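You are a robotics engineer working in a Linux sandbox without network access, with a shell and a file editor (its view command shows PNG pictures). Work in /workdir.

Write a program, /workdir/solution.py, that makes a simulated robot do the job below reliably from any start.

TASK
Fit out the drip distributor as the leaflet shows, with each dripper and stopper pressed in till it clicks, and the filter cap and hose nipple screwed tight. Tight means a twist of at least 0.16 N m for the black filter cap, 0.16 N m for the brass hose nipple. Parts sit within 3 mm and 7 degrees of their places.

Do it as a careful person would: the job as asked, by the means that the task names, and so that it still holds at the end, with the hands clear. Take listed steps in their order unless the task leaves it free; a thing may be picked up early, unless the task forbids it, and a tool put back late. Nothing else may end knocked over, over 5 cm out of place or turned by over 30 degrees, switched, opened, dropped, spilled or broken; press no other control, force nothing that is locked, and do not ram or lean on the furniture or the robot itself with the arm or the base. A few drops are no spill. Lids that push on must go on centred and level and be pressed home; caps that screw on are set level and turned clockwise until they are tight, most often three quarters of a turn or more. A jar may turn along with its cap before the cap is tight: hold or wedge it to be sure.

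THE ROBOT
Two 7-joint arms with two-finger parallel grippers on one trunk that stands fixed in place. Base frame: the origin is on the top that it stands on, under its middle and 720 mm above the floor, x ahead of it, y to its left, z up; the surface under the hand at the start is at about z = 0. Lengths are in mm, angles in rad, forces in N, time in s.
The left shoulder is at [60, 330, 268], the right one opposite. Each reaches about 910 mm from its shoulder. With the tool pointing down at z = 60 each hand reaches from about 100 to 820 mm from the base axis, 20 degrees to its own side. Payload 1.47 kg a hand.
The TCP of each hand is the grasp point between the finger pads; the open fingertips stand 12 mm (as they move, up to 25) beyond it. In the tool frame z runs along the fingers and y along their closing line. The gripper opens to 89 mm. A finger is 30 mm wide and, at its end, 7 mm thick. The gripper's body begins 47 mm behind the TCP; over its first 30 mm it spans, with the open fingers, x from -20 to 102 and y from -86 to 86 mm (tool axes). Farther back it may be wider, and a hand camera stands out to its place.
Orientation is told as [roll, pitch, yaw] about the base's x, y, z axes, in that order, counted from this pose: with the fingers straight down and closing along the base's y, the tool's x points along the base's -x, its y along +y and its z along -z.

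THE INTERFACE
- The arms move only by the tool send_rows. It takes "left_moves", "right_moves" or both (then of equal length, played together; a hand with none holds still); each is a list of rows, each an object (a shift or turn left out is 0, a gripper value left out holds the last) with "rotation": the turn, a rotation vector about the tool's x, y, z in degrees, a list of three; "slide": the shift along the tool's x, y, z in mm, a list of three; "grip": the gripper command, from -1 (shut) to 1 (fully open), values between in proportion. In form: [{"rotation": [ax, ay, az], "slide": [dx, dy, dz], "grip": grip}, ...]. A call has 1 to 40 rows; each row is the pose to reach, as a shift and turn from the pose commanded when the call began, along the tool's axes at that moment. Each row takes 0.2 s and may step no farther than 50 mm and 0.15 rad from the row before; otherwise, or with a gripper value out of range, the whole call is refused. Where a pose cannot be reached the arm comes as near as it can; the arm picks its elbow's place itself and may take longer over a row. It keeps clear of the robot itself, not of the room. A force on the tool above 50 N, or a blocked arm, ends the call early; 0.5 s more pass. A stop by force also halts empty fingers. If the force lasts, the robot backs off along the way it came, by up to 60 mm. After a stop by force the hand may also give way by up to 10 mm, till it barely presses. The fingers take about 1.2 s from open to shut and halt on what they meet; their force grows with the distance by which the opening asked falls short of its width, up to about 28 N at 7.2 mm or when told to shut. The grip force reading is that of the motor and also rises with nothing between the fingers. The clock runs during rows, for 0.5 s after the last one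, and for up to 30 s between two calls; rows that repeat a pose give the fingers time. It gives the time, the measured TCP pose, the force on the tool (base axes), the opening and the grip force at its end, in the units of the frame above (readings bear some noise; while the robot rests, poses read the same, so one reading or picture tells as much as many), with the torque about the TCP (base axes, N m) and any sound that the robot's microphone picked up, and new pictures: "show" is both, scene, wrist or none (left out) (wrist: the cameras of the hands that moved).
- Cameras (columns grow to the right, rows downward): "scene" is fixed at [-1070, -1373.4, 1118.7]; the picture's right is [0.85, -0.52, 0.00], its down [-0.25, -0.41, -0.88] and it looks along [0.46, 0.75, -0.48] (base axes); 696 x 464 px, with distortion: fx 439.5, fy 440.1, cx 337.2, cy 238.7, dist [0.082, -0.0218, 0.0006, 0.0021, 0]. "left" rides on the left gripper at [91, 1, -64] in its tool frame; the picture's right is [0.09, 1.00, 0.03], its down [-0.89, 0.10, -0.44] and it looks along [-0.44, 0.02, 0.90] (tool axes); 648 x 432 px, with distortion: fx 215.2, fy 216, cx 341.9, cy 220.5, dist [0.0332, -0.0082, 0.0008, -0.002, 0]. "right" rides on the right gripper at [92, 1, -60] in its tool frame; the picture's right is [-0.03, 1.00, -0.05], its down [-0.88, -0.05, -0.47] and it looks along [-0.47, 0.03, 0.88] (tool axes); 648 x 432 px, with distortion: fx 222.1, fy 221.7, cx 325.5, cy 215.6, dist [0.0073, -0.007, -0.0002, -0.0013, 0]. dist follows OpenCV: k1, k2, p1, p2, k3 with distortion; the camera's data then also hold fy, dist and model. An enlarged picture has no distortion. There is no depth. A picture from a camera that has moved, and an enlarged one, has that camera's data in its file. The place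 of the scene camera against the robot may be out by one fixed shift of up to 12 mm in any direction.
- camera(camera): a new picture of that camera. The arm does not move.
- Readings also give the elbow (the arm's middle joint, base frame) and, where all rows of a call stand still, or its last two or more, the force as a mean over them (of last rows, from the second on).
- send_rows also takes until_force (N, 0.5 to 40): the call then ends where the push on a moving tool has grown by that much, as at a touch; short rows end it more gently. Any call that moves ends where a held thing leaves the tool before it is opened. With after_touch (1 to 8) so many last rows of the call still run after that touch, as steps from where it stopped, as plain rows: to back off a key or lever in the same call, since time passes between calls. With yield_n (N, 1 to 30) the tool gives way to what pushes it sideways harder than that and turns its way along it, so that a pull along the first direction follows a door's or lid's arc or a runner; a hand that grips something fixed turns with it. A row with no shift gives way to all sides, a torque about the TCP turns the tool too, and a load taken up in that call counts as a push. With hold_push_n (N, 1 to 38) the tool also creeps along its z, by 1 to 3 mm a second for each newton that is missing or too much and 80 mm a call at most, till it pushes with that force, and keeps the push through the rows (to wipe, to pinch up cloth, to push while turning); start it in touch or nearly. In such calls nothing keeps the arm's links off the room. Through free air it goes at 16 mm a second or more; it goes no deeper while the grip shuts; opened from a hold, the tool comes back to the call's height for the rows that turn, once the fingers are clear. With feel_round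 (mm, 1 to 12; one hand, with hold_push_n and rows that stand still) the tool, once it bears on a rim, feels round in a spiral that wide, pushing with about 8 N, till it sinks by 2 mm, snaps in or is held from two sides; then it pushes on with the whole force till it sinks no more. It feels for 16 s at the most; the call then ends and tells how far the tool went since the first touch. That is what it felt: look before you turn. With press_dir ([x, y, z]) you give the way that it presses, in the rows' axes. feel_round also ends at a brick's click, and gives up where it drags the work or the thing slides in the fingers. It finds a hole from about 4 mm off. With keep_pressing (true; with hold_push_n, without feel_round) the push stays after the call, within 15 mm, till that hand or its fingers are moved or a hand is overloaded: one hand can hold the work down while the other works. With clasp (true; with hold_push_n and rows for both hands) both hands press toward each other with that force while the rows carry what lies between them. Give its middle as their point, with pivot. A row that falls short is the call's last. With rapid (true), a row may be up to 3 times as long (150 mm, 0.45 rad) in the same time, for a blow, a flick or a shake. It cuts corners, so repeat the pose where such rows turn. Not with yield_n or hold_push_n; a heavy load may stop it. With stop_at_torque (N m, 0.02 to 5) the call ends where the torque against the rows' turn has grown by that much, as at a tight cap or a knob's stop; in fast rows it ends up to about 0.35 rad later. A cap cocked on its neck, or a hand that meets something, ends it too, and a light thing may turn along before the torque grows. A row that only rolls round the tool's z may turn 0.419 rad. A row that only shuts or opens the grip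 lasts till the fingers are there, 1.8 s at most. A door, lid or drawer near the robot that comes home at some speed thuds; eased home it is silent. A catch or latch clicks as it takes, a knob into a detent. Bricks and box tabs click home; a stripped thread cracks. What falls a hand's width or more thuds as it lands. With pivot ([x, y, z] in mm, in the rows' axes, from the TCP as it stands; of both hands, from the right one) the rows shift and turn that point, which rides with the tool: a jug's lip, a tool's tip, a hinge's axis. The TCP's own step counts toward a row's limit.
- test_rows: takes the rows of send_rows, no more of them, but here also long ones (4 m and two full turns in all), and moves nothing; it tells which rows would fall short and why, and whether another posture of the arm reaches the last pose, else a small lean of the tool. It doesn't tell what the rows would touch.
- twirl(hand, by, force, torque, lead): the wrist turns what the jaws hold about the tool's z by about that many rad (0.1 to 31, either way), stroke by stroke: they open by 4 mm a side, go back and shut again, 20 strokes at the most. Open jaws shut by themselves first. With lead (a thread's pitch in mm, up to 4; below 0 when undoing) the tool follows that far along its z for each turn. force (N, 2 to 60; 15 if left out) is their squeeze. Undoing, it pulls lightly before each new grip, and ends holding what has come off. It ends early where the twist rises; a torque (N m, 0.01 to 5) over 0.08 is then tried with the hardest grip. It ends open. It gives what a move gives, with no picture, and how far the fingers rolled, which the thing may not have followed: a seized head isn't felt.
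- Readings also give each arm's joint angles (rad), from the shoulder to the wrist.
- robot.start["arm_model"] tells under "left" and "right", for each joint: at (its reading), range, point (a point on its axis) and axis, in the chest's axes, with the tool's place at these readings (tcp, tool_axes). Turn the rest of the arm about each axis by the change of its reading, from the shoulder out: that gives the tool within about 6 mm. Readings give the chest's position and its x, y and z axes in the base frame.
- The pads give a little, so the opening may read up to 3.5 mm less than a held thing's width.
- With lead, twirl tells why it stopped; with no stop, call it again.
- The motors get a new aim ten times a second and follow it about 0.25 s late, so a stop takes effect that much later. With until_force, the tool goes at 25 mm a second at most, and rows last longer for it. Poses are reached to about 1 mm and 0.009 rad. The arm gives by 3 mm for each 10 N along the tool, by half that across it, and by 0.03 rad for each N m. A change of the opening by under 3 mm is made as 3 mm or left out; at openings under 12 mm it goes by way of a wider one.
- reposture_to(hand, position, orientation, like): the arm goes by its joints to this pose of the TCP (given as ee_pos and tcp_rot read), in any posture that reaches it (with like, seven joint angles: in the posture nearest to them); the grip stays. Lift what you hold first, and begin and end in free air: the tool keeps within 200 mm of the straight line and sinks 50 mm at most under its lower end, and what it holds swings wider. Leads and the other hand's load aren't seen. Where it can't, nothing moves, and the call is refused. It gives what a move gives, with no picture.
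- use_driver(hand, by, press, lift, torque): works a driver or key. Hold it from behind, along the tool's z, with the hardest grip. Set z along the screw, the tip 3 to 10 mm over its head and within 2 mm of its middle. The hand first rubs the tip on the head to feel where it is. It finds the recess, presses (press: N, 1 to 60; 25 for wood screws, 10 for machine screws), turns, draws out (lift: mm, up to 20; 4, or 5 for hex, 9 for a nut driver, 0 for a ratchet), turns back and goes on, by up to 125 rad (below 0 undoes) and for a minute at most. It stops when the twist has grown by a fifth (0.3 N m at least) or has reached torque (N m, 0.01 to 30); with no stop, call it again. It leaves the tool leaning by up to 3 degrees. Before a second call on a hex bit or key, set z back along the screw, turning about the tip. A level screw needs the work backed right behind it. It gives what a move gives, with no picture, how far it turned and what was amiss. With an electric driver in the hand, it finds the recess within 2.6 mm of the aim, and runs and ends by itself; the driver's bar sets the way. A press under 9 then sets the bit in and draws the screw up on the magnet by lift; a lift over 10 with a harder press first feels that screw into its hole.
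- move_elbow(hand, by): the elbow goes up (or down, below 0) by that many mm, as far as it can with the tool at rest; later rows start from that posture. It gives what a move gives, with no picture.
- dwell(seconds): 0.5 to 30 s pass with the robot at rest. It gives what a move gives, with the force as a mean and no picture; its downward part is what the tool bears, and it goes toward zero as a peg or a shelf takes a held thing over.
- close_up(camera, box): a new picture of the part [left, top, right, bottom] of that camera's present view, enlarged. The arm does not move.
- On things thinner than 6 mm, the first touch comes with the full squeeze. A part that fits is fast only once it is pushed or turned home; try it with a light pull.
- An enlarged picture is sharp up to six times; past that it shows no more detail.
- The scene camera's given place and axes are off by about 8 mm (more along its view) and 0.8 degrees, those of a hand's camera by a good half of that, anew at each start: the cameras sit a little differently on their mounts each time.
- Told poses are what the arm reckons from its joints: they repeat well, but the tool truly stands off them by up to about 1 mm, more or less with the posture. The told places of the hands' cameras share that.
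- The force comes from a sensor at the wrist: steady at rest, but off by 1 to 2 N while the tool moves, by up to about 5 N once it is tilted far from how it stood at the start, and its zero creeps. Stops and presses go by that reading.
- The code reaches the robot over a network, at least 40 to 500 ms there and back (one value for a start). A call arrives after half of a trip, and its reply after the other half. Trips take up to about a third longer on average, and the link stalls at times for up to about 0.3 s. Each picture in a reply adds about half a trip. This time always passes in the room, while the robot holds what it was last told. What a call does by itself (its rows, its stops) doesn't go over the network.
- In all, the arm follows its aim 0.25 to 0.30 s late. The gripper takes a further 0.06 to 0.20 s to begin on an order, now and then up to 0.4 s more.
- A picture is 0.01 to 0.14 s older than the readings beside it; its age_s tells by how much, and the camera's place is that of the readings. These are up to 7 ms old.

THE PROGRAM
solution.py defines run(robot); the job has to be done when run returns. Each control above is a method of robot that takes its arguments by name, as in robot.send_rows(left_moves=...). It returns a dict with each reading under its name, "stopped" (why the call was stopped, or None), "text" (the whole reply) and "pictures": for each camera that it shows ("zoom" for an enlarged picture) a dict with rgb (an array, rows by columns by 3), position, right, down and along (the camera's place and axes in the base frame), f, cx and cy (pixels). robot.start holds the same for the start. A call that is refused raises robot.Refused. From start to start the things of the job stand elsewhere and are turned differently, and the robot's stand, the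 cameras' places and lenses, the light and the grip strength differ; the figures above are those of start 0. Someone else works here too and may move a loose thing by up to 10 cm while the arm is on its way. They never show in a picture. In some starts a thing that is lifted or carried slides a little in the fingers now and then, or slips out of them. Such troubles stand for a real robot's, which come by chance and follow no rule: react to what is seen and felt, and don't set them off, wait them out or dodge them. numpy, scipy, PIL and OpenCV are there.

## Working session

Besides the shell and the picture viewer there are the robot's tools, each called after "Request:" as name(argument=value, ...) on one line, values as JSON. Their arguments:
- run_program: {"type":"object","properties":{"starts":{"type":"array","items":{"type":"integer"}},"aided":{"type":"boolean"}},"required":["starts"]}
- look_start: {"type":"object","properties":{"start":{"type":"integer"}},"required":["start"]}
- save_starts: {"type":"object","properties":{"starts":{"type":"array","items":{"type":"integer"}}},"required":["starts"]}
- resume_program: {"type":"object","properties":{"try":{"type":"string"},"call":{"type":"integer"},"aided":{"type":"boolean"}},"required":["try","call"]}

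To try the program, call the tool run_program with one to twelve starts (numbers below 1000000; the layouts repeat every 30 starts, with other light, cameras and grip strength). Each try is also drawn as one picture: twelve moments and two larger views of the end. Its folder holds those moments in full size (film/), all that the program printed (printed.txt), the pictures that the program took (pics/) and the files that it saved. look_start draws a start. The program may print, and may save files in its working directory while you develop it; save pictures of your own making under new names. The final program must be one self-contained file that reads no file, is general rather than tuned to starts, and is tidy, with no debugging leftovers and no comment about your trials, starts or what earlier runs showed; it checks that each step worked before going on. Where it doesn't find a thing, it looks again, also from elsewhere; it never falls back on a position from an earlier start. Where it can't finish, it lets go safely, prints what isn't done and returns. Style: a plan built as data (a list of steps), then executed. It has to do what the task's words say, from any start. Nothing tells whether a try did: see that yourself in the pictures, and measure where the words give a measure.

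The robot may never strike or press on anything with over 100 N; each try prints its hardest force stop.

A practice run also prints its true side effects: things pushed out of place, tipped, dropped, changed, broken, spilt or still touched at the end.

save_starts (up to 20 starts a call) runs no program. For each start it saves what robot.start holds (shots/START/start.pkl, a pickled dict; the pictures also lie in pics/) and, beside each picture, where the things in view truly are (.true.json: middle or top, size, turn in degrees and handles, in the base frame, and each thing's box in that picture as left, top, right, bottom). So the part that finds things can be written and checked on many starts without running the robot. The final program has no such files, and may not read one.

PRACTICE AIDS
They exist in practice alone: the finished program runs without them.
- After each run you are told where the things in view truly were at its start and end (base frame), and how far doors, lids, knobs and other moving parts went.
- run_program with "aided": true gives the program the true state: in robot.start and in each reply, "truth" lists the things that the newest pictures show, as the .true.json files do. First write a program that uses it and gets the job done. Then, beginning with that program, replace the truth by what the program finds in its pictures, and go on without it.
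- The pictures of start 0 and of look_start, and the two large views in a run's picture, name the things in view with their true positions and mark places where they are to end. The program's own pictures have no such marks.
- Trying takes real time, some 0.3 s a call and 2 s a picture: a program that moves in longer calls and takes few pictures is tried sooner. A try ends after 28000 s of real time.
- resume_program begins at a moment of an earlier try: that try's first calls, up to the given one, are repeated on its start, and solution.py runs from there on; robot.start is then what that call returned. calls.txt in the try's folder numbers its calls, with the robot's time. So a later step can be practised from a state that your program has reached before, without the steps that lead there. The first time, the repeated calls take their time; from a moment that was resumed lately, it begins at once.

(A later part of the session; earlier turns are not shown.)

```bash
cd /workdir && cat src/10_kin.py src/20_cam.py src/25_fit.py
```

```text
# ---------------------------------------------------------------- the robot's shape

FULL_OPENING = 88.8
FINGER_HALF_WIDTH = 15.0
MAST = np.array([[0, 0, 25, 52], [40, 0, 85, 38], [-50, 0, 85, 42], [-130, 0, 850, 85]]
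                + [[15 - 0.27 * h, 0, 100 + h, 26] for h in range(0, 700, 40)], float)


def fingertip(opening):
    """How far the fingertips stand beyond the TCP; they swing on links of 55 mm."""
    return np.sqrt(55.0 ** 2 - (opening / 2 - 8.9) ** 2) - 30.0


def hand_boxes(opening, camera):
    """The hand as boxes (low corner, high corner) in tool axes, for the half with y >= 0."""
    y, tip, (cx, _, cz) = opening / 2, fingertip(opening), camera
    return np.array([
        [[-15, y, tip - 42], [15, y + 6.5, tip]],
        [[-9, y, tip - 45], [9, y + 13, tip - 8]],
        [[-15, y, -47], [15, y + 15, tip - 40]],
        [[-8, y, -50], [8, y + 30, tip - 48]],
        [[-8, y, -70], [8, y + 48, tip - 60]],
        [[-24, 0, -80], [33, 52, -46]],
        [[-38, 0, -180], [38, 54, -80]],
        [[-58, 0, -120], [-30, 19, -78]],
        [[30, 0, -128], [cx, 12, cz - 25]],
        [[cx - 22, 0, cz - 40], [cx + 10, 25, cz - 2]],
        [[cx, 0, cz - 40], [cx + 20, 25, cz - 14]],
        [[-42, 0, -290], [42, 42, -180]]])


def box_points(boxes, spacing, faces):
    """Points that lie on so many faces of a box, for boxes and their mirror images in y."""
    points = []
    for low, high in boxes:
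        grid = np.array(list(itertools.product(*(
            np.linspace(a, b, int((b - a) / spacing) + 2) for a, b in zip(low, high)))))
        points.append(grid[((grid == low) | (grid == high)).sum(axis=1) >= faces])
    return np.vstack(points + [half * [1, -1, 1] for half in points])


def hand_balls(opening, camera):
    """The hand as balls (x, y, z, radius) in tool axes."""
    y, tip, (cx, cy, cz) = opening / 2, fingertip(opening), camera
    half = [[0, y + 4, tip - 14, 19], [0, y + 6, tip - 38, 18], [0, y + 30, tip - 66, 18],
            [4, 22, -78, 38], [0, 18, -122, 42]]
    rest = [[-40, 0, -99, 29], [cx, cy, cz - 20, 30], [55, 0, -112, 15],
            [0, 0, -165, 44], [0, 0, -205, 44], [0, 0, -248, 46]]
    return np.array(half + [[x, -y, z, r] for x, y, z, r in half] + rest, float)


def ball_gap(a, b):
    """Least gap between two sets of balls, for each posture in a batch."""
    p, q = a[..., :3], np.swapaxes(b[..., :3], -1, -2)
    apart = np.sqrt(np.abs((p * p).sum(-1, keepdims=True) + (q * q).sum(-2, keepdims=True) - 2 * p @ q))
    return (apart - a[..., :, None, 3] - b[..., None, :, 3]).min(axis=(-1, -2))


class Chain:
    """Kinematics of one arm, for batches of postures."""

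    def __init__(self, start, side):
        model = start["arm_model"][side]
        chest = pose(np.array(start["chest axes"]).T, start["chest position"])
        self.zero = np.array(model["at"])
        self.low, self.high = np.array(model["range"]).T
        self.points = to_base(chest, np.array(model["point"]))
        self.axes = unit(np.array(model["axis"]) @ chest[:3, :3].T)
        self.tool = chest @ pose(np.array(model["tool_axes"]).T, model["tcp"])
        self.cross = np.cross(np.eye(3), self.axes[:, None])
        self.column = np.array([[*self.points[0, :2], z, 58 if z < 160 else 54] for z in range(20, 270, 40)])
        self.upright_seeds, self.swung_seeds = self._seeds(0.2), self._seeds(1.5)

    def _seeds(self, swing):
        """Random postures with the elbow swung aside by no more than that, and their index."""
        seeds = np.random.default_rng(0).uniform([-2.4, -1.3, -swing, 0.6, -2.9, -1.5, 0],
                                                 [2.4, 1.5, swing, 3.1, 2.9, 2.9, 0], (40000, 7))
        keys = [self._key(self.forward(some)[0]) for some in np.split(seeds, 20)]
        return seeds, cKDTree(np.vstack(keys))

    @staticmethod
    def _key(tools):
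        return np.hstack([tools[:, :3, 3] / 200 - 1.2 * tools[:, :3, 2], tools[:, :3, 2]])

    def forward(self, postures):
        """Tool poses, joint points and joint axes."""
        angles = (np.atleast_2d(postures) - self.zero)[..., None, None]
        rotation, shift, points, axes = np.eye(3)[None], np.zeros((len(angles), 3)), [], []
        for i, cross in enumerate(self.cross):
            points.append(rotation @ self.points[i] + shift)
            rotation = rotation @ (np.eye(3) + np.sin(angles[:, i]) * cross
                                   + (1 - np.cos(angles[:, i])) * (cross @ cross))
            shift = points[-1] - rotation @ self.points[i]
            axes.append(rotation @ self.axes[i])
        motion = np.tile(np.eye(4), (len(angles), 1, 1))
        motion[:, :3, :3], motion[:, :3, 3] = rotation, shift
        return motion @ self.tool, np.stack(points, 1), np.stack(axes, 1)

    def follow(self, tools, postures, rounds=10, settle=0):
        """Postures near the given ones that reach the tool poses, and which of them do."""
        postures = np.array(postures, float)
        for step in range(rounds):
            now, points, axes = self.forward(postures)
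            twist = np.cross(now[:, :3, :3], tools[:, :3, :3], axis=1).sum(axis=2) / 2
            error = np.hstack([(tools[:, :3, 3] - now[:, :3, 3]) / 300, twist])
            lever = now[:, None, :3, 3] - points
            jac_t = np.concatenate([np.cross(axes, lever) / 300, axes], axis=2)
            jac = jac_t.transpose(0, 2, 1)
            pull = np.zeros_like(postures)
            if step < settle:
                pull = np.clip(postures, self.low + 0.4, self.high - 0.4) - postures
                pull[:, 2] = np.clip(-0.2 * postures[:, 2], -0.07, 0.07)
            wanted = error[..., None] - jac @ pull[..., None]
            move = (jac_t @ np.linalg.solve(jac @ jac_t + 1e-3 * np.eye(6), wanted))[..., 0] + pull
            postures += move / np.maximum(1, np.abs(move).max(axis=1, keepdims=True) / 0.5)
        facing = (now[:, :3, :3] * tools[:, :3, :3]).sum(axis=(1, 2)) > 2.9
        return postures, (norm(error) < 2e-3) & facing & (self.slack(postures) > 0.1)

    def solve(self, tools):
        """Distinct postures for a batch of tool poses, with the index of the pose of each."""
        postures, index = self._solve(tools, *self.upright_seeds)
        hard = np.setdiff1d(np.arange(len(tools)), index[self.slack(postures) > 0.35])
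        if not len(hard):
            return postures, index
        more, which = self._solve(tools[hard], *self.swung_seeds)
        return np.vstack([postures, more]), np.concatenate([index, hard[which]])

    def _solve(self, tools, seeds, tree, tries=5):
        nearest = tree.query(self._key(tools), tries)[1].ravel()
        index = np.repeat(np.arange(len(tools)), tries)
        postures, tools = seeds[nearest], tools[index]
        now, _, axes = self.forward(postures)
        have, want = now[:, :3, 0], tools[:, :3, 0]
        postures[:, 6] = np.arctan2((np.cross(have, want) * axes[:, 6]).sum(1), (have * want).sum(1))
        postures, _ = self.follow(tools, postures, rounds=5)
        postures = (postures + np.pi) % (2 * np.pi) - np.pi
        postures, good = self.follow(tools, postures, rounds=12, settle=8)
        postures, index = postures[good], index[good]
        first = np.unique(np.column_stack([index, np.round(postures[:, 4:] / 1.5)]), axis=0,
                          return_index=True)[1]
        return postures[first], index[first]

    def slack(self, postures):
        return np.minimum(postures - self.low, self.high - postures).min(axis=-1)

    def strain(self, postures):
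        """How awkward postures are: near a joint's end, stretched, twisted or wrist in line."""
        return (6 * np.maximum(0, 0.45 - self.slack(postures)) + np.abs(postures[:, 2])
                + 6 * np.maximum(0, 1.0 - postures[:, 3])
                + 4 * np.maximum(0, 0.4 - np.abs(postures[:, 5])))

    def balls(self, postures, hand):
        """Balls round the upper arm, the forearm with the wrist, and the hand."""
        tools, points, axes = self.forward(postures)
        shoulder, top, elbow, wrist = (points[:, i] for i in (1, 2, 3, 5))
        root = wrist + axes[:, 4] * ((elbow - wrist) * axes[:, 4]).sum(1, keepdims=True)
        motor = shoulder + 85 * axes[:, 1]
        upper = [(shoulder + 40 * axes[:, 1], 50)]
        upper += [(motor + t * (top - motor), 50) for t in np.linspace(0, 1, 6)]
        upper += [(elbow + side * axes[:, 3], 52) for side in (-50, 50)]
        fore = [(root + t * (wrist - root), 46) for t in np.linspace(0, 0.87, 8)]
        fore += [(wrist + side * axes[:, 5], 38) for side in (-38, 0, 38)]

        def stack(balls):
            return np.stack([np.column_stack([c, np.full(len(c), r)]) for c, r in balls], axis=1)

        held = [(tools[:, :3, :3] @ ball[:3] + tools[:, :3, 3], ball[3]) for ball in hand]
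        return stack(upper), stack(fore), stack(held)


# ---------------------------------------------------------------- cameras

class View:
    """One picture of a hand camera, with its lens and its corrected place."""

    def __init__(self, picture, mount, opening=FULL_OPENING, robot=()):
        self.rgb = np.ascontiguousarray(picture["rgb"])
        self.size = np.array(self.rgb.shape[1::-1])
        axes = np.column_stack([picture[key] for key in ("right", "down", "along")])
        self.told = pose(Rotation.from_matrix(axes).as_matrix(), picture["position"])
        self.focal = np.array([picture["f"], picture.get("fy", picture["f"])])
        self.centre = np.array([picture["cx"], picture["cy"]])
        self.distortion = np.array(picture.get("dist", np.zeros(5)))
        self.mount, self.opening, self.robot = mount, opening, robot

    @property
    def pose(self):
        return self.told @ self.mount.correction

    @property
    def tool(self):
        return self.told @ np.linalg.inv(self.mount.told)

    def _distort(self, flat):
        if not self.distortion.any():
            return flat
        k1, k2, p1, p2, k3 = self.distortion
        x, y = flat[..., 0], flat[..., 1]
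        r2 = np.minimum(x * x + y * y, 4.0)
        gain = 1 + r2 * (k1 + r2 * (k2 + r2 * k3))
        return np.stack([x * gain + 2 * p1 * x * y + p2 * (r2 + 2 * x * x),
                         y * gain + 2 * p2 * x * y + p1 * (r2 + 2 * y * y)], axis=-1)

    def project(self, points):
        local = to_local(self.pose, points)
        flat = np.clip(local[..., :2] / np.maximum(local[..., 2:], 1e-3), -5, 5)
        return self._distort(flat) * self.focal + self.centre

    def bearings(self, pixels):
        """Unit rays through pixels, in the camera's own axes."""
        flat = seen = (np.asarray(pixels, float) - self.centre) / self.focal
        for _ in range(6):
            flat = flat + seen - self._distort(flat)
        return unit(np.concatenate([flat, np.ones_like(flat[..., :1])], axis=-1))

    def on_level(self, pixels, z):
        """Where the rays through pixels meet the level z."""
        eye, rays = self.pose[:3, 3], self.bearings(pixels) @ self.pose[:3, :3].T
        return eye + rays * (z - eye[2]) / np.minimum(rays[..., 2:], -1e-3)

    def shows(self, points, border=0):
        pixels = self.project(points)
        return ((pixels >= border) & (pixels <= self.size - 1 - border)).all(axis=-1)

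    def pixels_per_mm(self, point):
        return self.focal[0] / max(to_local(self.pose, point)[2], 1.0)


@dataclass
class Mount:
    """A camera's place on its hand as told, and the correction found for it."""
    told: np.ndarray = None
    correction: np.ndarray = field(default_factory=pose)


def sample(image, pixels):
    """Bilinear samples of an image at a two-dimensional array of pixels."""
    return cv2.remap(image, pixels.astype(np.float32), None, cv2.INTER_LINEAR,
                     borderMode=cv2.BORDER_REPLICATE)


def blurred(image, sigma):
    return cv2.GaussianBlur(image.astype(np.float32), (0, 0), sigma)


def morphed(image, operation, size):
    disc = cv2.getStructuringElement(cv2.MORPH_ELLIPSE, (size, size))
    return cv2.morphologyEx(image.astype(np.float32), operation, disc)


def hand_mask(view, opening, grow=2.0):
    """The pixels of a view that the camera's own hand covers."""
    mask = np.zeros(view.rgb.shape[:2], np.uint8)
    for (low, high), side in itertools.product(hand_boxes(opening, np.zeros(3))[:6], (1, -1)):
        corners = np.array(list(itertools.product(*zip(low - grow, high + grow)))) * [1, side, 1]
        fill_hull(mask, view.project(to_base(view.tool, corners)))
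    return mask > 0


def fill_hull(mask, pixels):
    cv2.fillConvexPoly(mask, cv2.convexHull(np.round(pixels * 8).astype(np.int32)), 1, shift=3)


def brightness(view):
    return view.rgb.astype(np.float32).mean(axis=2)


# ---------------------------------------------------------------- fitting outlines to pictures

@dataclass
class Marks:
    """Points on a model's edges, and where a picture shows those edges."""
    view: View
    ends: np.ndarray
    share: np.ndarray
    normals: np.ndarray
    pixels: np.ndarray
    strength: np.ndarray = None

    def only(self, keep):
        arrays = (self.ends, self.share, self.normals, self.pixels)
        return Marks(self.view, *(array[keep] for array in arrays))

    def misfit(self, vertices):
        first, second = vertices[self.ends[:, 0]], vertices[self.ends[:, 1]]
        points = first + self.share[:, None] * (second - first)
        return ((self.view.project(points) - self.pixels) * self.normals).sum(axis=1)

    def snap(self, image, reach):
        """Move the marks to the nearest clear edge: a fall outward, or in colour any change."""
        steps = np.arange(-reach - 1, reach + 2)
        profile = sample(image, self.pixels[:, None] + steps[:, None] * self.normals[:, None])
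        fall = profile[:, :-2] - profile[:, 2:]
        fall = norm(fall) if fall.ndim == 3 else fall
        near = np.exp(-0.7 * (steps[2:-2] / reach) ** 2)
        peak, rows = np.argmax(fall[:, 1:-1] * near, axis=1) + 1, np.arange(len(fall))
        before, top, after = (fall[rows, peak + i] for i in (-1, 0, 1))
        between = np.clip((after - before) / np.maximum(4 * top - 2 * (before + after), 1e-6), -1, 1)
        self.pixels = self.pixels + (peak - reach + between)[:, None] * self.normals
        self.strength = np.clip(top / max(np.median(top), 1e-6), 0, 1)
        return self


def marks_along(view, vertices, ends, spacing=4.0):
    """Marks spread along edges that have the model's inside on their right."""
    pixels = view.project(vertices)
    span = pixels[ends[:, 1]] - pixels[ends[:, 0]]
    length = np.cumsum(norm(span))
    along = np.arange(0, length[-1], min(spacing, length[-1] / 12))
    edge = np.searchsorted(length, along, side="right")
    share = 1 - (length[edge] - along) / norm(span)[edge]
    marks = Marks(view, ends[edge], share, unit(span[edge, ::-1] * [1, -1]),
                  pixels[ends[edge, 0]] + share[:, None] * span[edge])
    return marks.only(((marks.pixels > 3) & (marks.pixels < view.size - 4)).all(axis=1))


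def hull_marks(view, vertices, indices, spacing=4.0):
    """Marks round the outline of one convex piece of a model."""
    pixels = view.project(vertices[indices]).astype(np.float32)
    ring = np.asarray(indices)[cv2.convexHull(pixels, returnPoints=False).ravel()]
    return marks_along(view, vertices, np.column_stack([ring, np.roll(ring, -1)]), spacing)


def softened(residuals, scale):
    """Residuals whose squares grow only slowly beyond `scale`, so that outliers do no harm."""
    return np.sign(residuals) * scale * np.sqrt(np.log1p((residuals / scale) ** 2))


def minimise(residuals, values):
    return least_squares(lambda change: residuals(values + change - 1), np.ones(len(values)),
                         diff_step=1e-4, x_scale="jac", max_nfev=12, ftol=1e-4).x + values - 1


# ---------------------------------------------------------------- calibrating the hand cameras

def crossing(view_a, bearings_a, view_b, bearings_b):
    """Where pairs of rays pass each other, and the angle by which they miss."""
    (a, ray_a), (b, ray_b) = ((view.pose[:3, 3], bearings @ view.pose[:3, :3].T)
                              for view, bearings in ((view_a, bearings_a), (view_b, bearings_b)))
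    across = np.cross(ray_a, ray_b)
    reach = (np.cross(b - a, ray_b) * across).sum(axis=1) / np.maximum(norm(across) ** 2, 1e-9)
    return a + reach[:, None] * ray_a, unit(across) @ (b - a) / np.maximum(reach, 50)


def matched_features(views):
    """Spots seen in two views: a list of (view, bearings, other view, its bearings)."""
    sift, features, pairs = cv2.SIFT_create(2500, contrastThreshold=0.012), [], []
    for view in views:
        free = ~hand_mask(view, FULL_OPENING, grow=7.0)
        spots, looks = sift.detectAndCompute(cv2.cvtColor(view.rgb, cv2.COLOR_RGB2GRAY),
                                             free.astype(np.uint8))
        features.append((view, view.bearings(np.array([s.pt for s in spots]) - 0.25), looks))
    for (view_a, at_a, looks_a), (view_b, at_b, looks_b) in itertools.combinations(features, 2):
        matches = cv2.BFMatcher().knnMatch(looks_a, looks_b, k=2)
        index = np.array([(best.queryIdx, best.trainIdx) for best, second in matches
                          if best.distance < 0.8 * second.distance], int).reshape(-1, 2)
        points, miss = crossing(view_a, at_a[index[:, 0]], view_b, at_b[index[:, 1]])
        index = index[(np.abs(miss) < 0.05) & (points[:, 2] > -900) & (points[:, 2] < 330)]
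        if len(index) > 12:
            pairs.append((view_a, at_a[index[:, 0]], view_b, at_b[index[:, 1]]))
    return pairs


def pad_edges(side):
    """The far edge and the tip edge of an open finger's pad, in tool axes."""
    y, tip = FULL_OPENING / 2, fingertip(FULL_OPENING) - 1.45
    ends = np.array([[-14.8, y, tip - 32], [-14.8, y, tip - 5], [-9, y, tip], [9, y, tip]])
    return ends[::side] * [1, side, 1]


def calibrate(views):
    """Correct a camera's place from its own open fingers and from spots seen twice."""
    def apply(values):
        views[0].mount.correction = pose(turn(np.radians(values[3:])), values[:3])

    def residuals(values):
        apply(values)
        parts = [values / [5, 5, 8, 0.5, 0.5, 0.5]]
        parts += [softened(crossing(*pair)[1] * 220, reach / 4) for pair in pairs]
        parts += [3 * marks.strength * softened(marks.misfit(edges), reach / 4)
                  for marks, edges in zip(fingers, outlines)]
        return np.concatenate(parts)

    pairs, values = matched_features(views), np.zeros(6)
    lightest = np.max([brightness(view) for view in views], axis=0)
    dark = -np.minimum(lightest, 0.7 * np.median(lightest))
    outlines = [to_base(views[0].tool, pad_edges(side)) for side in (1, -1)]
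    for reach in (28, 12, 5, 2):
        apply(values)
        fingers = [marks_along(views[0], edges, np.arange(4).reshape(2, 2), 1.5).snap(dark, reach)
                   for edges in outlines]
        values = minimise(residuals, values)
    apply(values)


def level_grid(low, high, step, z=0.0):
    x, y = np.meshgrid(*(np.arange(a, b, step, np.float32) for a, b in zip(low, high)), indexing="ij")
    return np.stack([x, y, np.full_like(x, z)], axis=-1)


def texture(view):
    """The fine pattern of a picture, free of lighting; zero on the hand and outside."""
    grey = np.log(brightness(view) + 10)
    fine = cv2.GaussianBlur(grey, (0, 0), 0.7) - cv2.GaussianBlur(grey, (0, 0), 2.5)
    fine /= np.sqrt(cv2.GaussianBlur(fine * fine, (0, 0), 4) + 1e-4)
    fine[hand_mask(view, FULL_OPENING, grow=6.0)] = 0
    return np.pad(fine[1:-1, 1:-1], 1)


def table_height(views):
    """The level at which the pictures' patterns agree best."""
    grid, levels = level_grid((-100, -1000), (600, 1000), 5), np.arange(-24.0, 18, 2)
    patterns, agreement = [texture(view) for view in views], []
    for z in levels:
        seen = np.array([sample(pattern, view.project(grid + UP * z))
                         for pattern, view in zip(patterns, views)])
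        agreement.append((seen.sum(axis=0) ** 2 - (seen ** 2).sum(axis=0)).sum())
    best = np.argmax(agreement[1:-1])
    below, top, above = agreement[best:best + 3]
    return float(levels[best + 1] + (above - below) / (2 * top - below - above))
```

```bash
cd /workdir && cat src/27_shape.py src/30_map.py src/35_room.py
```

```text
# ---------------------------------------------------------------- shapes and their places

def lathe(*rings, sides=32, at=(0.0, 0.0)):
    """The corners of a convex turned piece, from rings of (height, radius)."""
    angles = (np.arange(sides) + 0.5) * 2 * np.pi / sides
    return np.array([[at[0] + r * np.cos(a), at[1] + r * np.sin(a), z]
                     for z, r in rings for a in angles])


def slab(xs, ys, top):
    return np.array([[x, y, top] for x in xs for y in ys], float)


@dataclass(frozen=True)
class Body:
    """Convex pieces at a place and a size; `match` tells how well pictures bear that out."""
    pieces: tuple
    frame: np.ndarray
    scale: float
    match: float = 0.0

    def point(self, local):
        return to_base(self.frame, np.asarray(local, float) * self.scale)

    @property
    def axis(self):
        return self.frame[:3, 2]

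    @property
    def vertices(self):
        return self.point(np.vstack(self.pieces))

    @property
    def middle(self):
        return self.point(self.pieces[0].mean(axis=0))

    def changed(self, values):
        """Shifted (mm), turned about its middle (degrees) and grown (percent) by seven values."""
        spin, gain = turn(np.radians(values[3:6])), 1 + values[6] / 100
        origin = self.middle + values[:3] + gain * spin @ (self.frame[:3, 3] - self.middle)
        return replace(self, frame=pose(spin @ self.frame[:3, :3], origin), scale=self.scale * gain)

    def moved_to(self, middle):
        return replace(self, frame=shifted(self.frame, middle - self.middle))

    def outline(self, view, hidden=None):
        """Marks round the silhouette, without those on hidden pixels."""
        vertices, found = self.vertices, []
        groups = np.split(np.arange(len(vertices)), np.cumsum([len(p) for p in self.pieces])[:-1])
        covered = np.zeros(view.rgb.shape[:2], np.uint8) if hidden is None else hidden.astype(np.uint8)
        for group in groups:
            fill_hull(covered, view.project(vertices[group]))
            marks = hull_marks(view, vertices, group, 3.0)
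            found.append((marks.ends, marks.share, marks.normals, marks.pixels))
        marks = Marks(view, *map(np.concatenate, zip(*found)))
        column, row = np.round(marks.pixels + 2.5 * marks.normals).astype(int).T
        return marks.only(covered[row, column] == 0)


def doubled(vectors):
    """Vectors with their angle doubled, so that opposite ones agree."""
    x, y = vectors[..., 0], vectors[..., 1]
    return np.stack([x * x - y * y, 2 * x * y], axis=-1)


def slopes(tint, colours):
    """At each pixel, which way the tint falls and along which line any colour changes."""
    rise = np.stack(np.gradient(blurred(np.dstack([tint, colours]), 1.2), axis=(1, 0)), axis=-1)
    fall, edge = -rise[:, :, 0], doubled(rise[:, :, 1:]).mean(axis=2)
    return np.dstack([fall / (norm(fall)[..., None] + 0.012), edge / (norm(edge)[..., None] + 1.5e-4)])


def search(view, tint, guesses, reach, grain, hidden=None):
    """The guesses, each shifted across the view to where its outline fits; best first."""
    density = view.pixels_per_mm(guesses[0].middle)
    shrink = min(1.0, 1.2 / (grain * density))
    reach, colours = int(reach * density * shrink) + 1, shades(view)
    falls = slopes(*(cv2.resize(image, None, fx=shrink, fy=shrink, interpolation=cv2.INTER_AREA)
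                     for image in (tint(*cv2.split(colours)), colours)))
    if hidden is not None:
        falls *= cv2.resize(np.float32(~hidden), falls.shape[1::-1])[..., None]
    falls = np.pad(falls, ((reach, reach + 2), (reach, reach + 2), (0, 0)))
    found = []
    for guess in guesses:
        marks = guess.outline(view, hidden)
        if len(marks.pixels) < 12:
            continue
        spots = np.round((marks.pixels + 0.5) * shrink - 0.5).astype(int)
        (left, top), (right, bottom) = spots.min(axis=0), spots.max(axis=0) + 1
        stencil = np.zeros((bottom - top, right - left, 4), np.float32)
        np.add.at(stencil, (spots[:, 1] - top, spots[:, 0] - left),
                  np.hstack([marks.normals, doubled(marks.normals)]) / (2 * len(spots)))
        window = falls[top:bottom + 2 * reach, left:right + 2 * reach]
        _, score, _, shift = cv2.minMaxLoc(cv2.matchTemplate(window, stencil, cv2.TM_CCORR))
        pixel = view.project(guess.middle) + (np.array(shift) - reach) / shrink
        ray = view.bearings(pixel)
        middle = to_base(view.pose, ray * to_local(view.pose, guess.middle)[2] / ray[2])
        found.append(replace(guess.moved_to(middle), match=score))
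    return sorted(found, key=lambda body: -body.match)


def refine(guess, sights, freedom, reaches=(2.0, 1.2, 0.6), axes=np.eye(3)):
    """Fit a body to sights of (view, image, hidden pixels), within a freedom for each value.

    Each view may also drift a little, since the arm does not know its pose exactly."""
    spread = np.diag(freedom)[np.array(freedom) > 0] @ block_diag(axes.T, axes.T, 1)

    def unpack(values):
        drifts = values[len(spread):].reshape(-1, 3)
        return guess.changed(values[:len(spread)] @ spread), 0.3 * (drifts - drifts.mean(axis=0))

    def misfits(values):
        body, drifts = unpack(values)
        vertices = body.vertices
        return [(marks, marks.misfit(vertices + drifts[i]), density) for i, marks, density in edges]

    def residuals(values):
        return np.concatenate([values] + [
            marks.strength * softened(misfit / density, reach / 4) * 60 / np.sqrt(len(misfit))
            for marks, misfit, density in misfits(values)])

    values = np.zeros(len(spread) + 3 * max(1, len(sights)))
    for reach in reaches:
        (body, drifts), edges = unpack(values), []
        for i, (view, image, hidden) in enumerate(sights):
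            marks = body.moved_to(body.middle + drifts[i]).outline(view, hidden)
            density = view.pixels_per_mm(body.middle)
            if len(marks.pixels) >= 10:
                edges.append((i, marks.snap(image, max(3, round(reach * density))), density))
        if not edges:
            return replace(guess, match=0.0)
        values = minimise(residuals, values)
    return replace(unpack(values)[0], match=np.mean([
        np.mean((np.abs(misfit) < 0.8 + 0.2 * density) & (marks.strength > 0.25))
        for marks, misfit, density in misfits(values)]))


def shades(view):
    """Logarithms of the colours, relative to the picture's usual colour."""
    logs = np.log(blurred(view.rgb, 0.8) + 12)
    return logs - np.median(logs[::4, ::4].reshape(-1, 3), axis=0)


def darkness(red, green, blue):
    return -(red + green + blue) / 3


# ---------------------------------------------------------------- the distributor and the rack

@dataclass(frozen=True)
class Seat:
    """An upright tube on the distributor, in its axes: x away from the robot, y to the filter."""
    x: float
    y: float
    top: float
    bore: float
    wall: float

    def rim(self, radius):
        return lathe((self.top, radius), at=(self.x, self.y))


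SEATS = {f"{row} port {number}": Seat(x, 115.0 - 46 * number, 51.6, 4.0, 7.8)
         for row, x in (("back", 23.0), ("front", -23.0)) for number in (1, 2, 3, 4)}
SEATS["well"] = Seat(15.2, 132.0, 62.6, 12.6, 17.0)
SEATS["inlet"] = Seat(-30.7, 164.9, 48.6, 8.15, 13.0)
BORES = tuple(seat.rim(seat.bore) for seat in SEATS.values())
HOUSING = (slab((-50.5, 41), (-92, 96), 40), slab((-50.5, 41), (96, 184), 28),
           slab((-64, 55), (-107, 201), 12.5), lathe((51, 21), at=(15.2, 132.0)),
           *(seat.rim(seat.wall) for seat in SEATS.values()))
RACK_HOLES = tuple(lathe((17, 4.9), at=(x, y)) for x in (-66, -22, 22, 66) for y in (-23, 23))
RACK = (slab((-87.7, 87.7), (-44.5, 44.5), 17),)


def overlay(views, images, level):
    """The images laid on a level of the map: at each place their median, 0 where unseen."""
    flats = (laid_flat(view, image, level, widest=1.0) for view, image in zip(views, images))
    layers = np.array([np.where(shown, layer, np.nan).astype(np.float16) for layer, shown in flats])
    layers.sort(axis=0)
    count = np.isfinite(layers).sum(axis=0, keepdims=True)
    middle = [np.take_along_axis(layers, index, 0)[0] for index in (count // 2, (count - 1) // 2)]
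    return np.nan_to_num(middle).mean(axis=0, dtype=np.float32)


def spot_distributor(views, table):
    """The distributor's rough place: a long dark grey block with light all round it."""
    grey = (np.clip(np.minimum(-c[..., 0], 4 * (c[..., 2] - c[..., 0])), 0, 0.35)
            for c in map(shades, views))
    dark, best = overlay(views, grey, table + 32), (-np.inf, None)
    grid, near = level_grid(MAP_LOW, MAP_HIGH, MAP_STEP, table), level_grid((-180,) * 2, (181,) * 2, 2)
    on_table = (np.abs(grid[..., 0] - 290) < 190) & (np.abs(grid[..., 1]) < 680)
    for yaw in range(-32, 33, 4):
        spin = turn(UP * np.radians(yaw))
        outside = (np.abs(near @ spin)[..., :2] - [46, 138]).max(axis=2)
        inner, outer = outside < -4, (outside > 8) & (outside < 26)
        score = cv2.filter2D(dark, -1, inner / inner.sum() - outer / outer.sum()) * on_table
        if score.max() > best[0]:
            middle = grid.reshape(-1, 3)[score.argmax()]
            best = score.max(), pose(spin, middle - spin @ [-5, 46, 0])
    return Body(BORES, best[1], 1.0)


def fit_holes(guess, views, reach, yaws, growths):
    """The exact place of a level thing with dark holes, from a rough one."""
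    for _ in range(2):
        guesses = [guess.changed(np.array([0, 0, growth / 100 * guess.pieces[0][0, 2], 0, 0, yaw, growth]))
                   for yaw in yaws for growth in growths]
        guess = (search(views[0], darkness, guesses, reach, 1.3) or [guess])[0]
        reach, yaws, growths = 5, (-1, -0.5, 0, 0.5, 1), (-1, 0, 1)
    sights = [(view, -blurred(brightness(view), 0.8), ~unhidden(view))
              for view in views if view.shows(guess.vertices).mean() > 0.5]
    return refine(guess, sights, (5, 5, 3, 0, 0, 2, 2), (3.0, 1.5, 0.7))


# ---------------------------------------------------------------- what stands on the table

MAP_LOW, MAP_HIGH, MAP_STEP = np.array([-160.0, -1080.0]), np.array([760.0, 1080.0]), 2.0
TALLEST = 295.0
LEAFLETS_FROM = 370.0  # beyond this x, what is tall is a leaflet that leans away from the robot


def unhidden(view):
    """The pixels of a view that the robot itself does not cover."""
    mask = hand_mask(view, view.opening, grow=5.0).astype(np.uint8)
    around = unit(np.array([d for d in itertools.product((-1.0, 0, 1), repeat=3) if any(d)]))
    for *centre, radius in view.robot:
        if to_local(view.pose, np.array(centre))[2] > radius + 25:
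            fill_hull(mask, view.project(centre + (radius + 4) * around))
    return np.pad(mask[2:-2, 2:-2] == 0, 2)


def local_mean(image, mask, size):
    """The mean of a colour image over the masked cells nearby; 0 where there are none."""
    sums = np.dstack([image * mask[..., None], mask]).astype(np.float32)
    sums = cv2.blur(cv2.blur(sums, (size, size)), (size, size))
    return sums[..., :3] / (sums[..., 3:] + 1e-4)


def laid_flat(view, image, level, widest=1.25):
    """An image of a view laid on a level of the map, and the cells that it really shows."""
    grid = level_grid(MAP_LOW + 1.5 * MAP_STEP, MAP_HIGH, 4 * MAP_STEP, level)
    slant = norm(grid[..., :2] - view.pose[:2, 3]) / (view.pose[2, 3] - level)
    both = cv2.resize(np.dstack([view.project(grid), slant]).astype(np.float32), None, fx=4, fy=4)
    shown = sample(unhidden(view).astype(np.float32), both[..., :2]) > 0.9
    return sample(image, both[..., :2]), shown & (both[..., 2] < widest)


def likeness(views, table):
    """For each view a map of how well its pattern agrees with that of some other view."""
    patterns, best = [], []
    for view in views:
        pattern = np.multiply(*laid_flat(view, texture(view), table))
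        spread = np.sqrt(blurred(pattern ** 2, 3.5) + 0.01)
        patterns.append(np.clip(np.round(40 * np.array([pattern, spread])), -127, 127).astype(np.int8))
        best.append(np.zeros(pattern.shape, np.float16))
    for a, b in itertools.combinations(range(len(views)), 2):
        if 75 < norm(views[a].pose[:3, 3] - views[b].pose[:3, 3]) < 700:
            product, spread = patterns[a].astype(np.float32) * patterns[b]
            alike = blurred(product, 3.5) / spread
            alike = np.minimum(alike, cv2.blur(alike, (25, 25)) + 0.25).astype(np.float16)
            best[a], best[b] = np.maximum(best[a], alike), np.maximum(best[b], alike)
    return best


def bare_table(views, table):
    """For each view two maps: where it shows bare table, and where it shows something else."""
    compared = sum(laid_flat(view, view.rgb, table)[1] for view in views) > 1
    for view, alike in zip(views, likeness(views, table)):
        colour, visible = laid_flat(view, np.log(blurred(view.rgb, 0.6) + 10), table)
        sure = morphed((alike > 0.72) & visible, cv2.MORPH_OPEN, 7) > 0
        hue = colour - colour.mean(axis=2, keepdims=True)
        for limit in (0.16, 0.09):
            sure &= norm(hue - local_mean(hue, sure, 71)) < limit
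        patches = ndimage.label(sure)[0]
        sure &= (np.bincount(patches.ravel()) > 900)[patches]
        odd = colour - local_mean(colour, sure, 17)
        light = odd.mean(axis=2)
        usual = (norm(odd - light[..., None]) < 0.06) & (light < 0.13) & (light > -0.35)
        bare = morphed(usual & visible, cv2.MORPH_CLOSE, 3)
        bare = morphed(bare, cv2.MORPH_OPEN, 5)
        yield bare, (1 - bare) * visible * compared


def carve_heights(views, table):
    """A map of how high things may stand: space before bare table is free."""
    maps = [(view.pose[:3, 3], cv2.merge([m.astype(np.uint8) for m in pair]))
            for view, pair in zip(views, bare_table(views, table))]
    heights = np.zeros(maps[0][1].shape[:2], np.float32)
    for height in np.arange(5, TALLEST + 1, 5):
        votes = 0
        for eye, both in maps:
            gain = (eye[2] - table) / (eye[2] - table - height)
            row, column = (eye[:2] - MAP_LOW) / MAP_STEP * (1 - gain)
            votes += cv2.warpAffine(both, np.array([[gain, 0, column], [0, gain, row]]),
                                    heights.shape[::-1], flags=cv2.WARP_INVERSE_MAP)
        borne = heights >= height - 10 if height > 10 else votes[..., 1] >= 2
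        heights[borne & (votes[..., 0] <= votes[..., 1] // 4)] = height
    x = np.arange(MAP_LOW[0], MAP_HIGH[0], MAP_STEP)[:, None]
    beside_the_robot = np.maximum(3 * x - 150, 30) * (x > -40)
    return morphed(morphed(np.minimum(heights, beside_the_robot), cv2.MORPH_OPEN, 3), cv2.MORPH_CLOSE, 5)


def with_leaflets(heights):
    """Give the leaflets their true slope and their overhanging sides, which carving misses."""
    first = int((LEAFLETS_FROM - MAP_LOW[0]) / MAP_STEP)
    near, far = heights[:first], heights[first:].copy()
    broad = morphed(morphed(near > 240, cv2.MORPH_OPEN, 25), cv2.MORPH_DILATE, 45)
    lines = [cv2.line(np.zeros((61, 141), np.uint8), (0, 30 - d), (140, 30 + d), 1)
             for d in range(-30, 31, 5)]
    long = np.any([cv2.morphologyEx((far > 30).astype(np.uint8), cv2.MORPH_OPEN, line,
                                    borderValue=0) for line in lines], axis=0)
    ceiling, floor = near[-1] + 10, np.zeros(far.shape[1])
    for row, line in enumerate(far):
        ceiling = np.minimum(ndimage.maximum_filter1d(ceiling, 1 + 2 * (row % 2)) + 3.6, line + 10)
        floor = ndimage.maximum_filter1d(floor, 1 if row % 4 else 3)
        floor = np.maximum(floor + 3.4 * (floor > 0), 4 * long[row])
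        line[:] = np.minimum(np.maximum(np.minimum(line, ceiling), floor), TALLEST)
    return np.vstack([np.maximum(near, TALLEST * broad), far])


def footprint(points, step):
    """The cells of a map with this step that the convex hull of some points covers."""
    mask = np.zeros(((MAP_HIGH - MAP_LOW) / step).astype(int), np.uint8)
    fill_hull(mask, ((points[:, :2] - MAP_LOW) / step)[:, ::-1])
    return mask > 0


def map_at(image, points):
    """The values of a map, of any step, under some points."""
    size = np.array(image.shape[:2])
    cells = np.clip((points[..., :2] - MAP_LOW) * size / (MAP_HIGH - MAP_LOW) + 0.5, 0, size - 1)
    return image[cells[..., 0].astype(int), cells[..., 1].astype(int)]


def distance_to(mask, step):
    return np.minimum(cv2.distanceTransform((~mask).astype(np.uint8), cv2.DIST_L2, 5), 999) * step


class Room:
    """Heights over the table: exact for the known solids, generous for all loose things."""
    LEVELS = np.array([*range(0, 120, 6), *range(120, 320, 14)], np.float32)

    def __init__(self):
        self.table, self.solids = 0.0, []
        self.fitted = np.zeros((0, 4))  # balls round the parts that are in place
        self.missed = []                # tool poses at which a grasp has failed
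        self.grid = level_grid(MAP_LOW, MAP_HIGH, MAP_STEP)
        self.stands = np.zeros(self.grid.shape[:2], bool)
        self.carved = self.loose = self.solid = self.margined = self.distances = None

    def set_heights(self, carved):
        """Take over a carved map, less what the known solids account for."""
        solid = np.zeros((MAP_HIGH - MAP_LOW).astype(int), np.float32)
        for points in self.solids:
            cells = footprint(points, 1)
            solid[cells] = np.maximum(solid[cells], points[:, 2].max() - self.table)
        apart = distance_to(solid[::2, ::2] > 0, MAP_STEP)
        self.carved, self.solid = carved, morphed(solid, cv2.MORPH_DILATE, 3)
        self.loose = with_leaflets(np.minimum(carved, (20 + 2 * apart) * (apart > 5)))
        everything = np.maximum(self.loose, self.solid[::2, ::2])
        self.margined = morphed(everything, cv2.MORPH_DILATE, 7)
        coarse = morphed(everything, cv2.MORPH_DILATE, 3)[::2, ::2]
        self.distances = np.dstack([distance_to(coarse > level, 2 * MAP_STEP)
                                    for level in [-1, *self.LEVELS[:-1]]])

    def near(self, point, radius):
        return norm(self.grid[..., :2] - point[:2]) < radius

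    def add_solid(self, body):
        self.solids += [body.point(piece) for piece in body.pieces]
        self.set_heights(self.carved)

    def mark(self, body, present):
        """Note that a loose part now lies at a place, or no longer does."""
        height = body.vertices[:, 2].max() - self.table + 3 if present else 0
        self.set_heights(np.where(self.around(body, 3 if present else 13), np.float32(height), self.carved))

    def headroom(self, heights, tools, points):
        """For each tool pose, how far the lowest of some points in tool axes is over a map."""
        found = [np.zeros(0)]
        for first in range(0, len(tools), 100):
            some = tools[first:first + 100]
            placed = points @ some[:, :3, :3].transpose(0, 2, 1) + some[:, None, :3, 3]
            found.append((placed[..., 2] - map_at(heights, placed)).min(axis=1))
        return np.concatenate(found) - self.table

    def around(self, body, margin):
        return distance_to(footprint(body.vertices, MAP_STEP), MAP_STEP) < margin

    def screened(self, view, point):
        """The pixels at which a known solid is nearer to the camera than a point."""
        eye = view.pose[:3, 3]
        pixels = np.dstack(np.meshgrid(*(np.arange(3, size, 6) for size in view.size)))
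        rays, hidden = view.bearings(pixels) @ view.pose[:3, :3].T, False
        for distance in norm(point - eye) - np.arange(4, 70, 1.5):
            points = eye + distance * rays
            hidden |= map_at(self.solid, points) > np.maximum(1, points[..., 2] - self.table)
        return cv2.resize(np.float32(hidden), tuple(view.size)) > 0.1

    def ball_gap(self, balls):
        above = np.maximum(0, balls[..., 2:3] - self.table - self.LEVELS)
        gaps = np.hypot(map_at(self.distances, balls), above).min(axis=-1) - balls[..., 3]
        return gaps.min(axis=-1)
```

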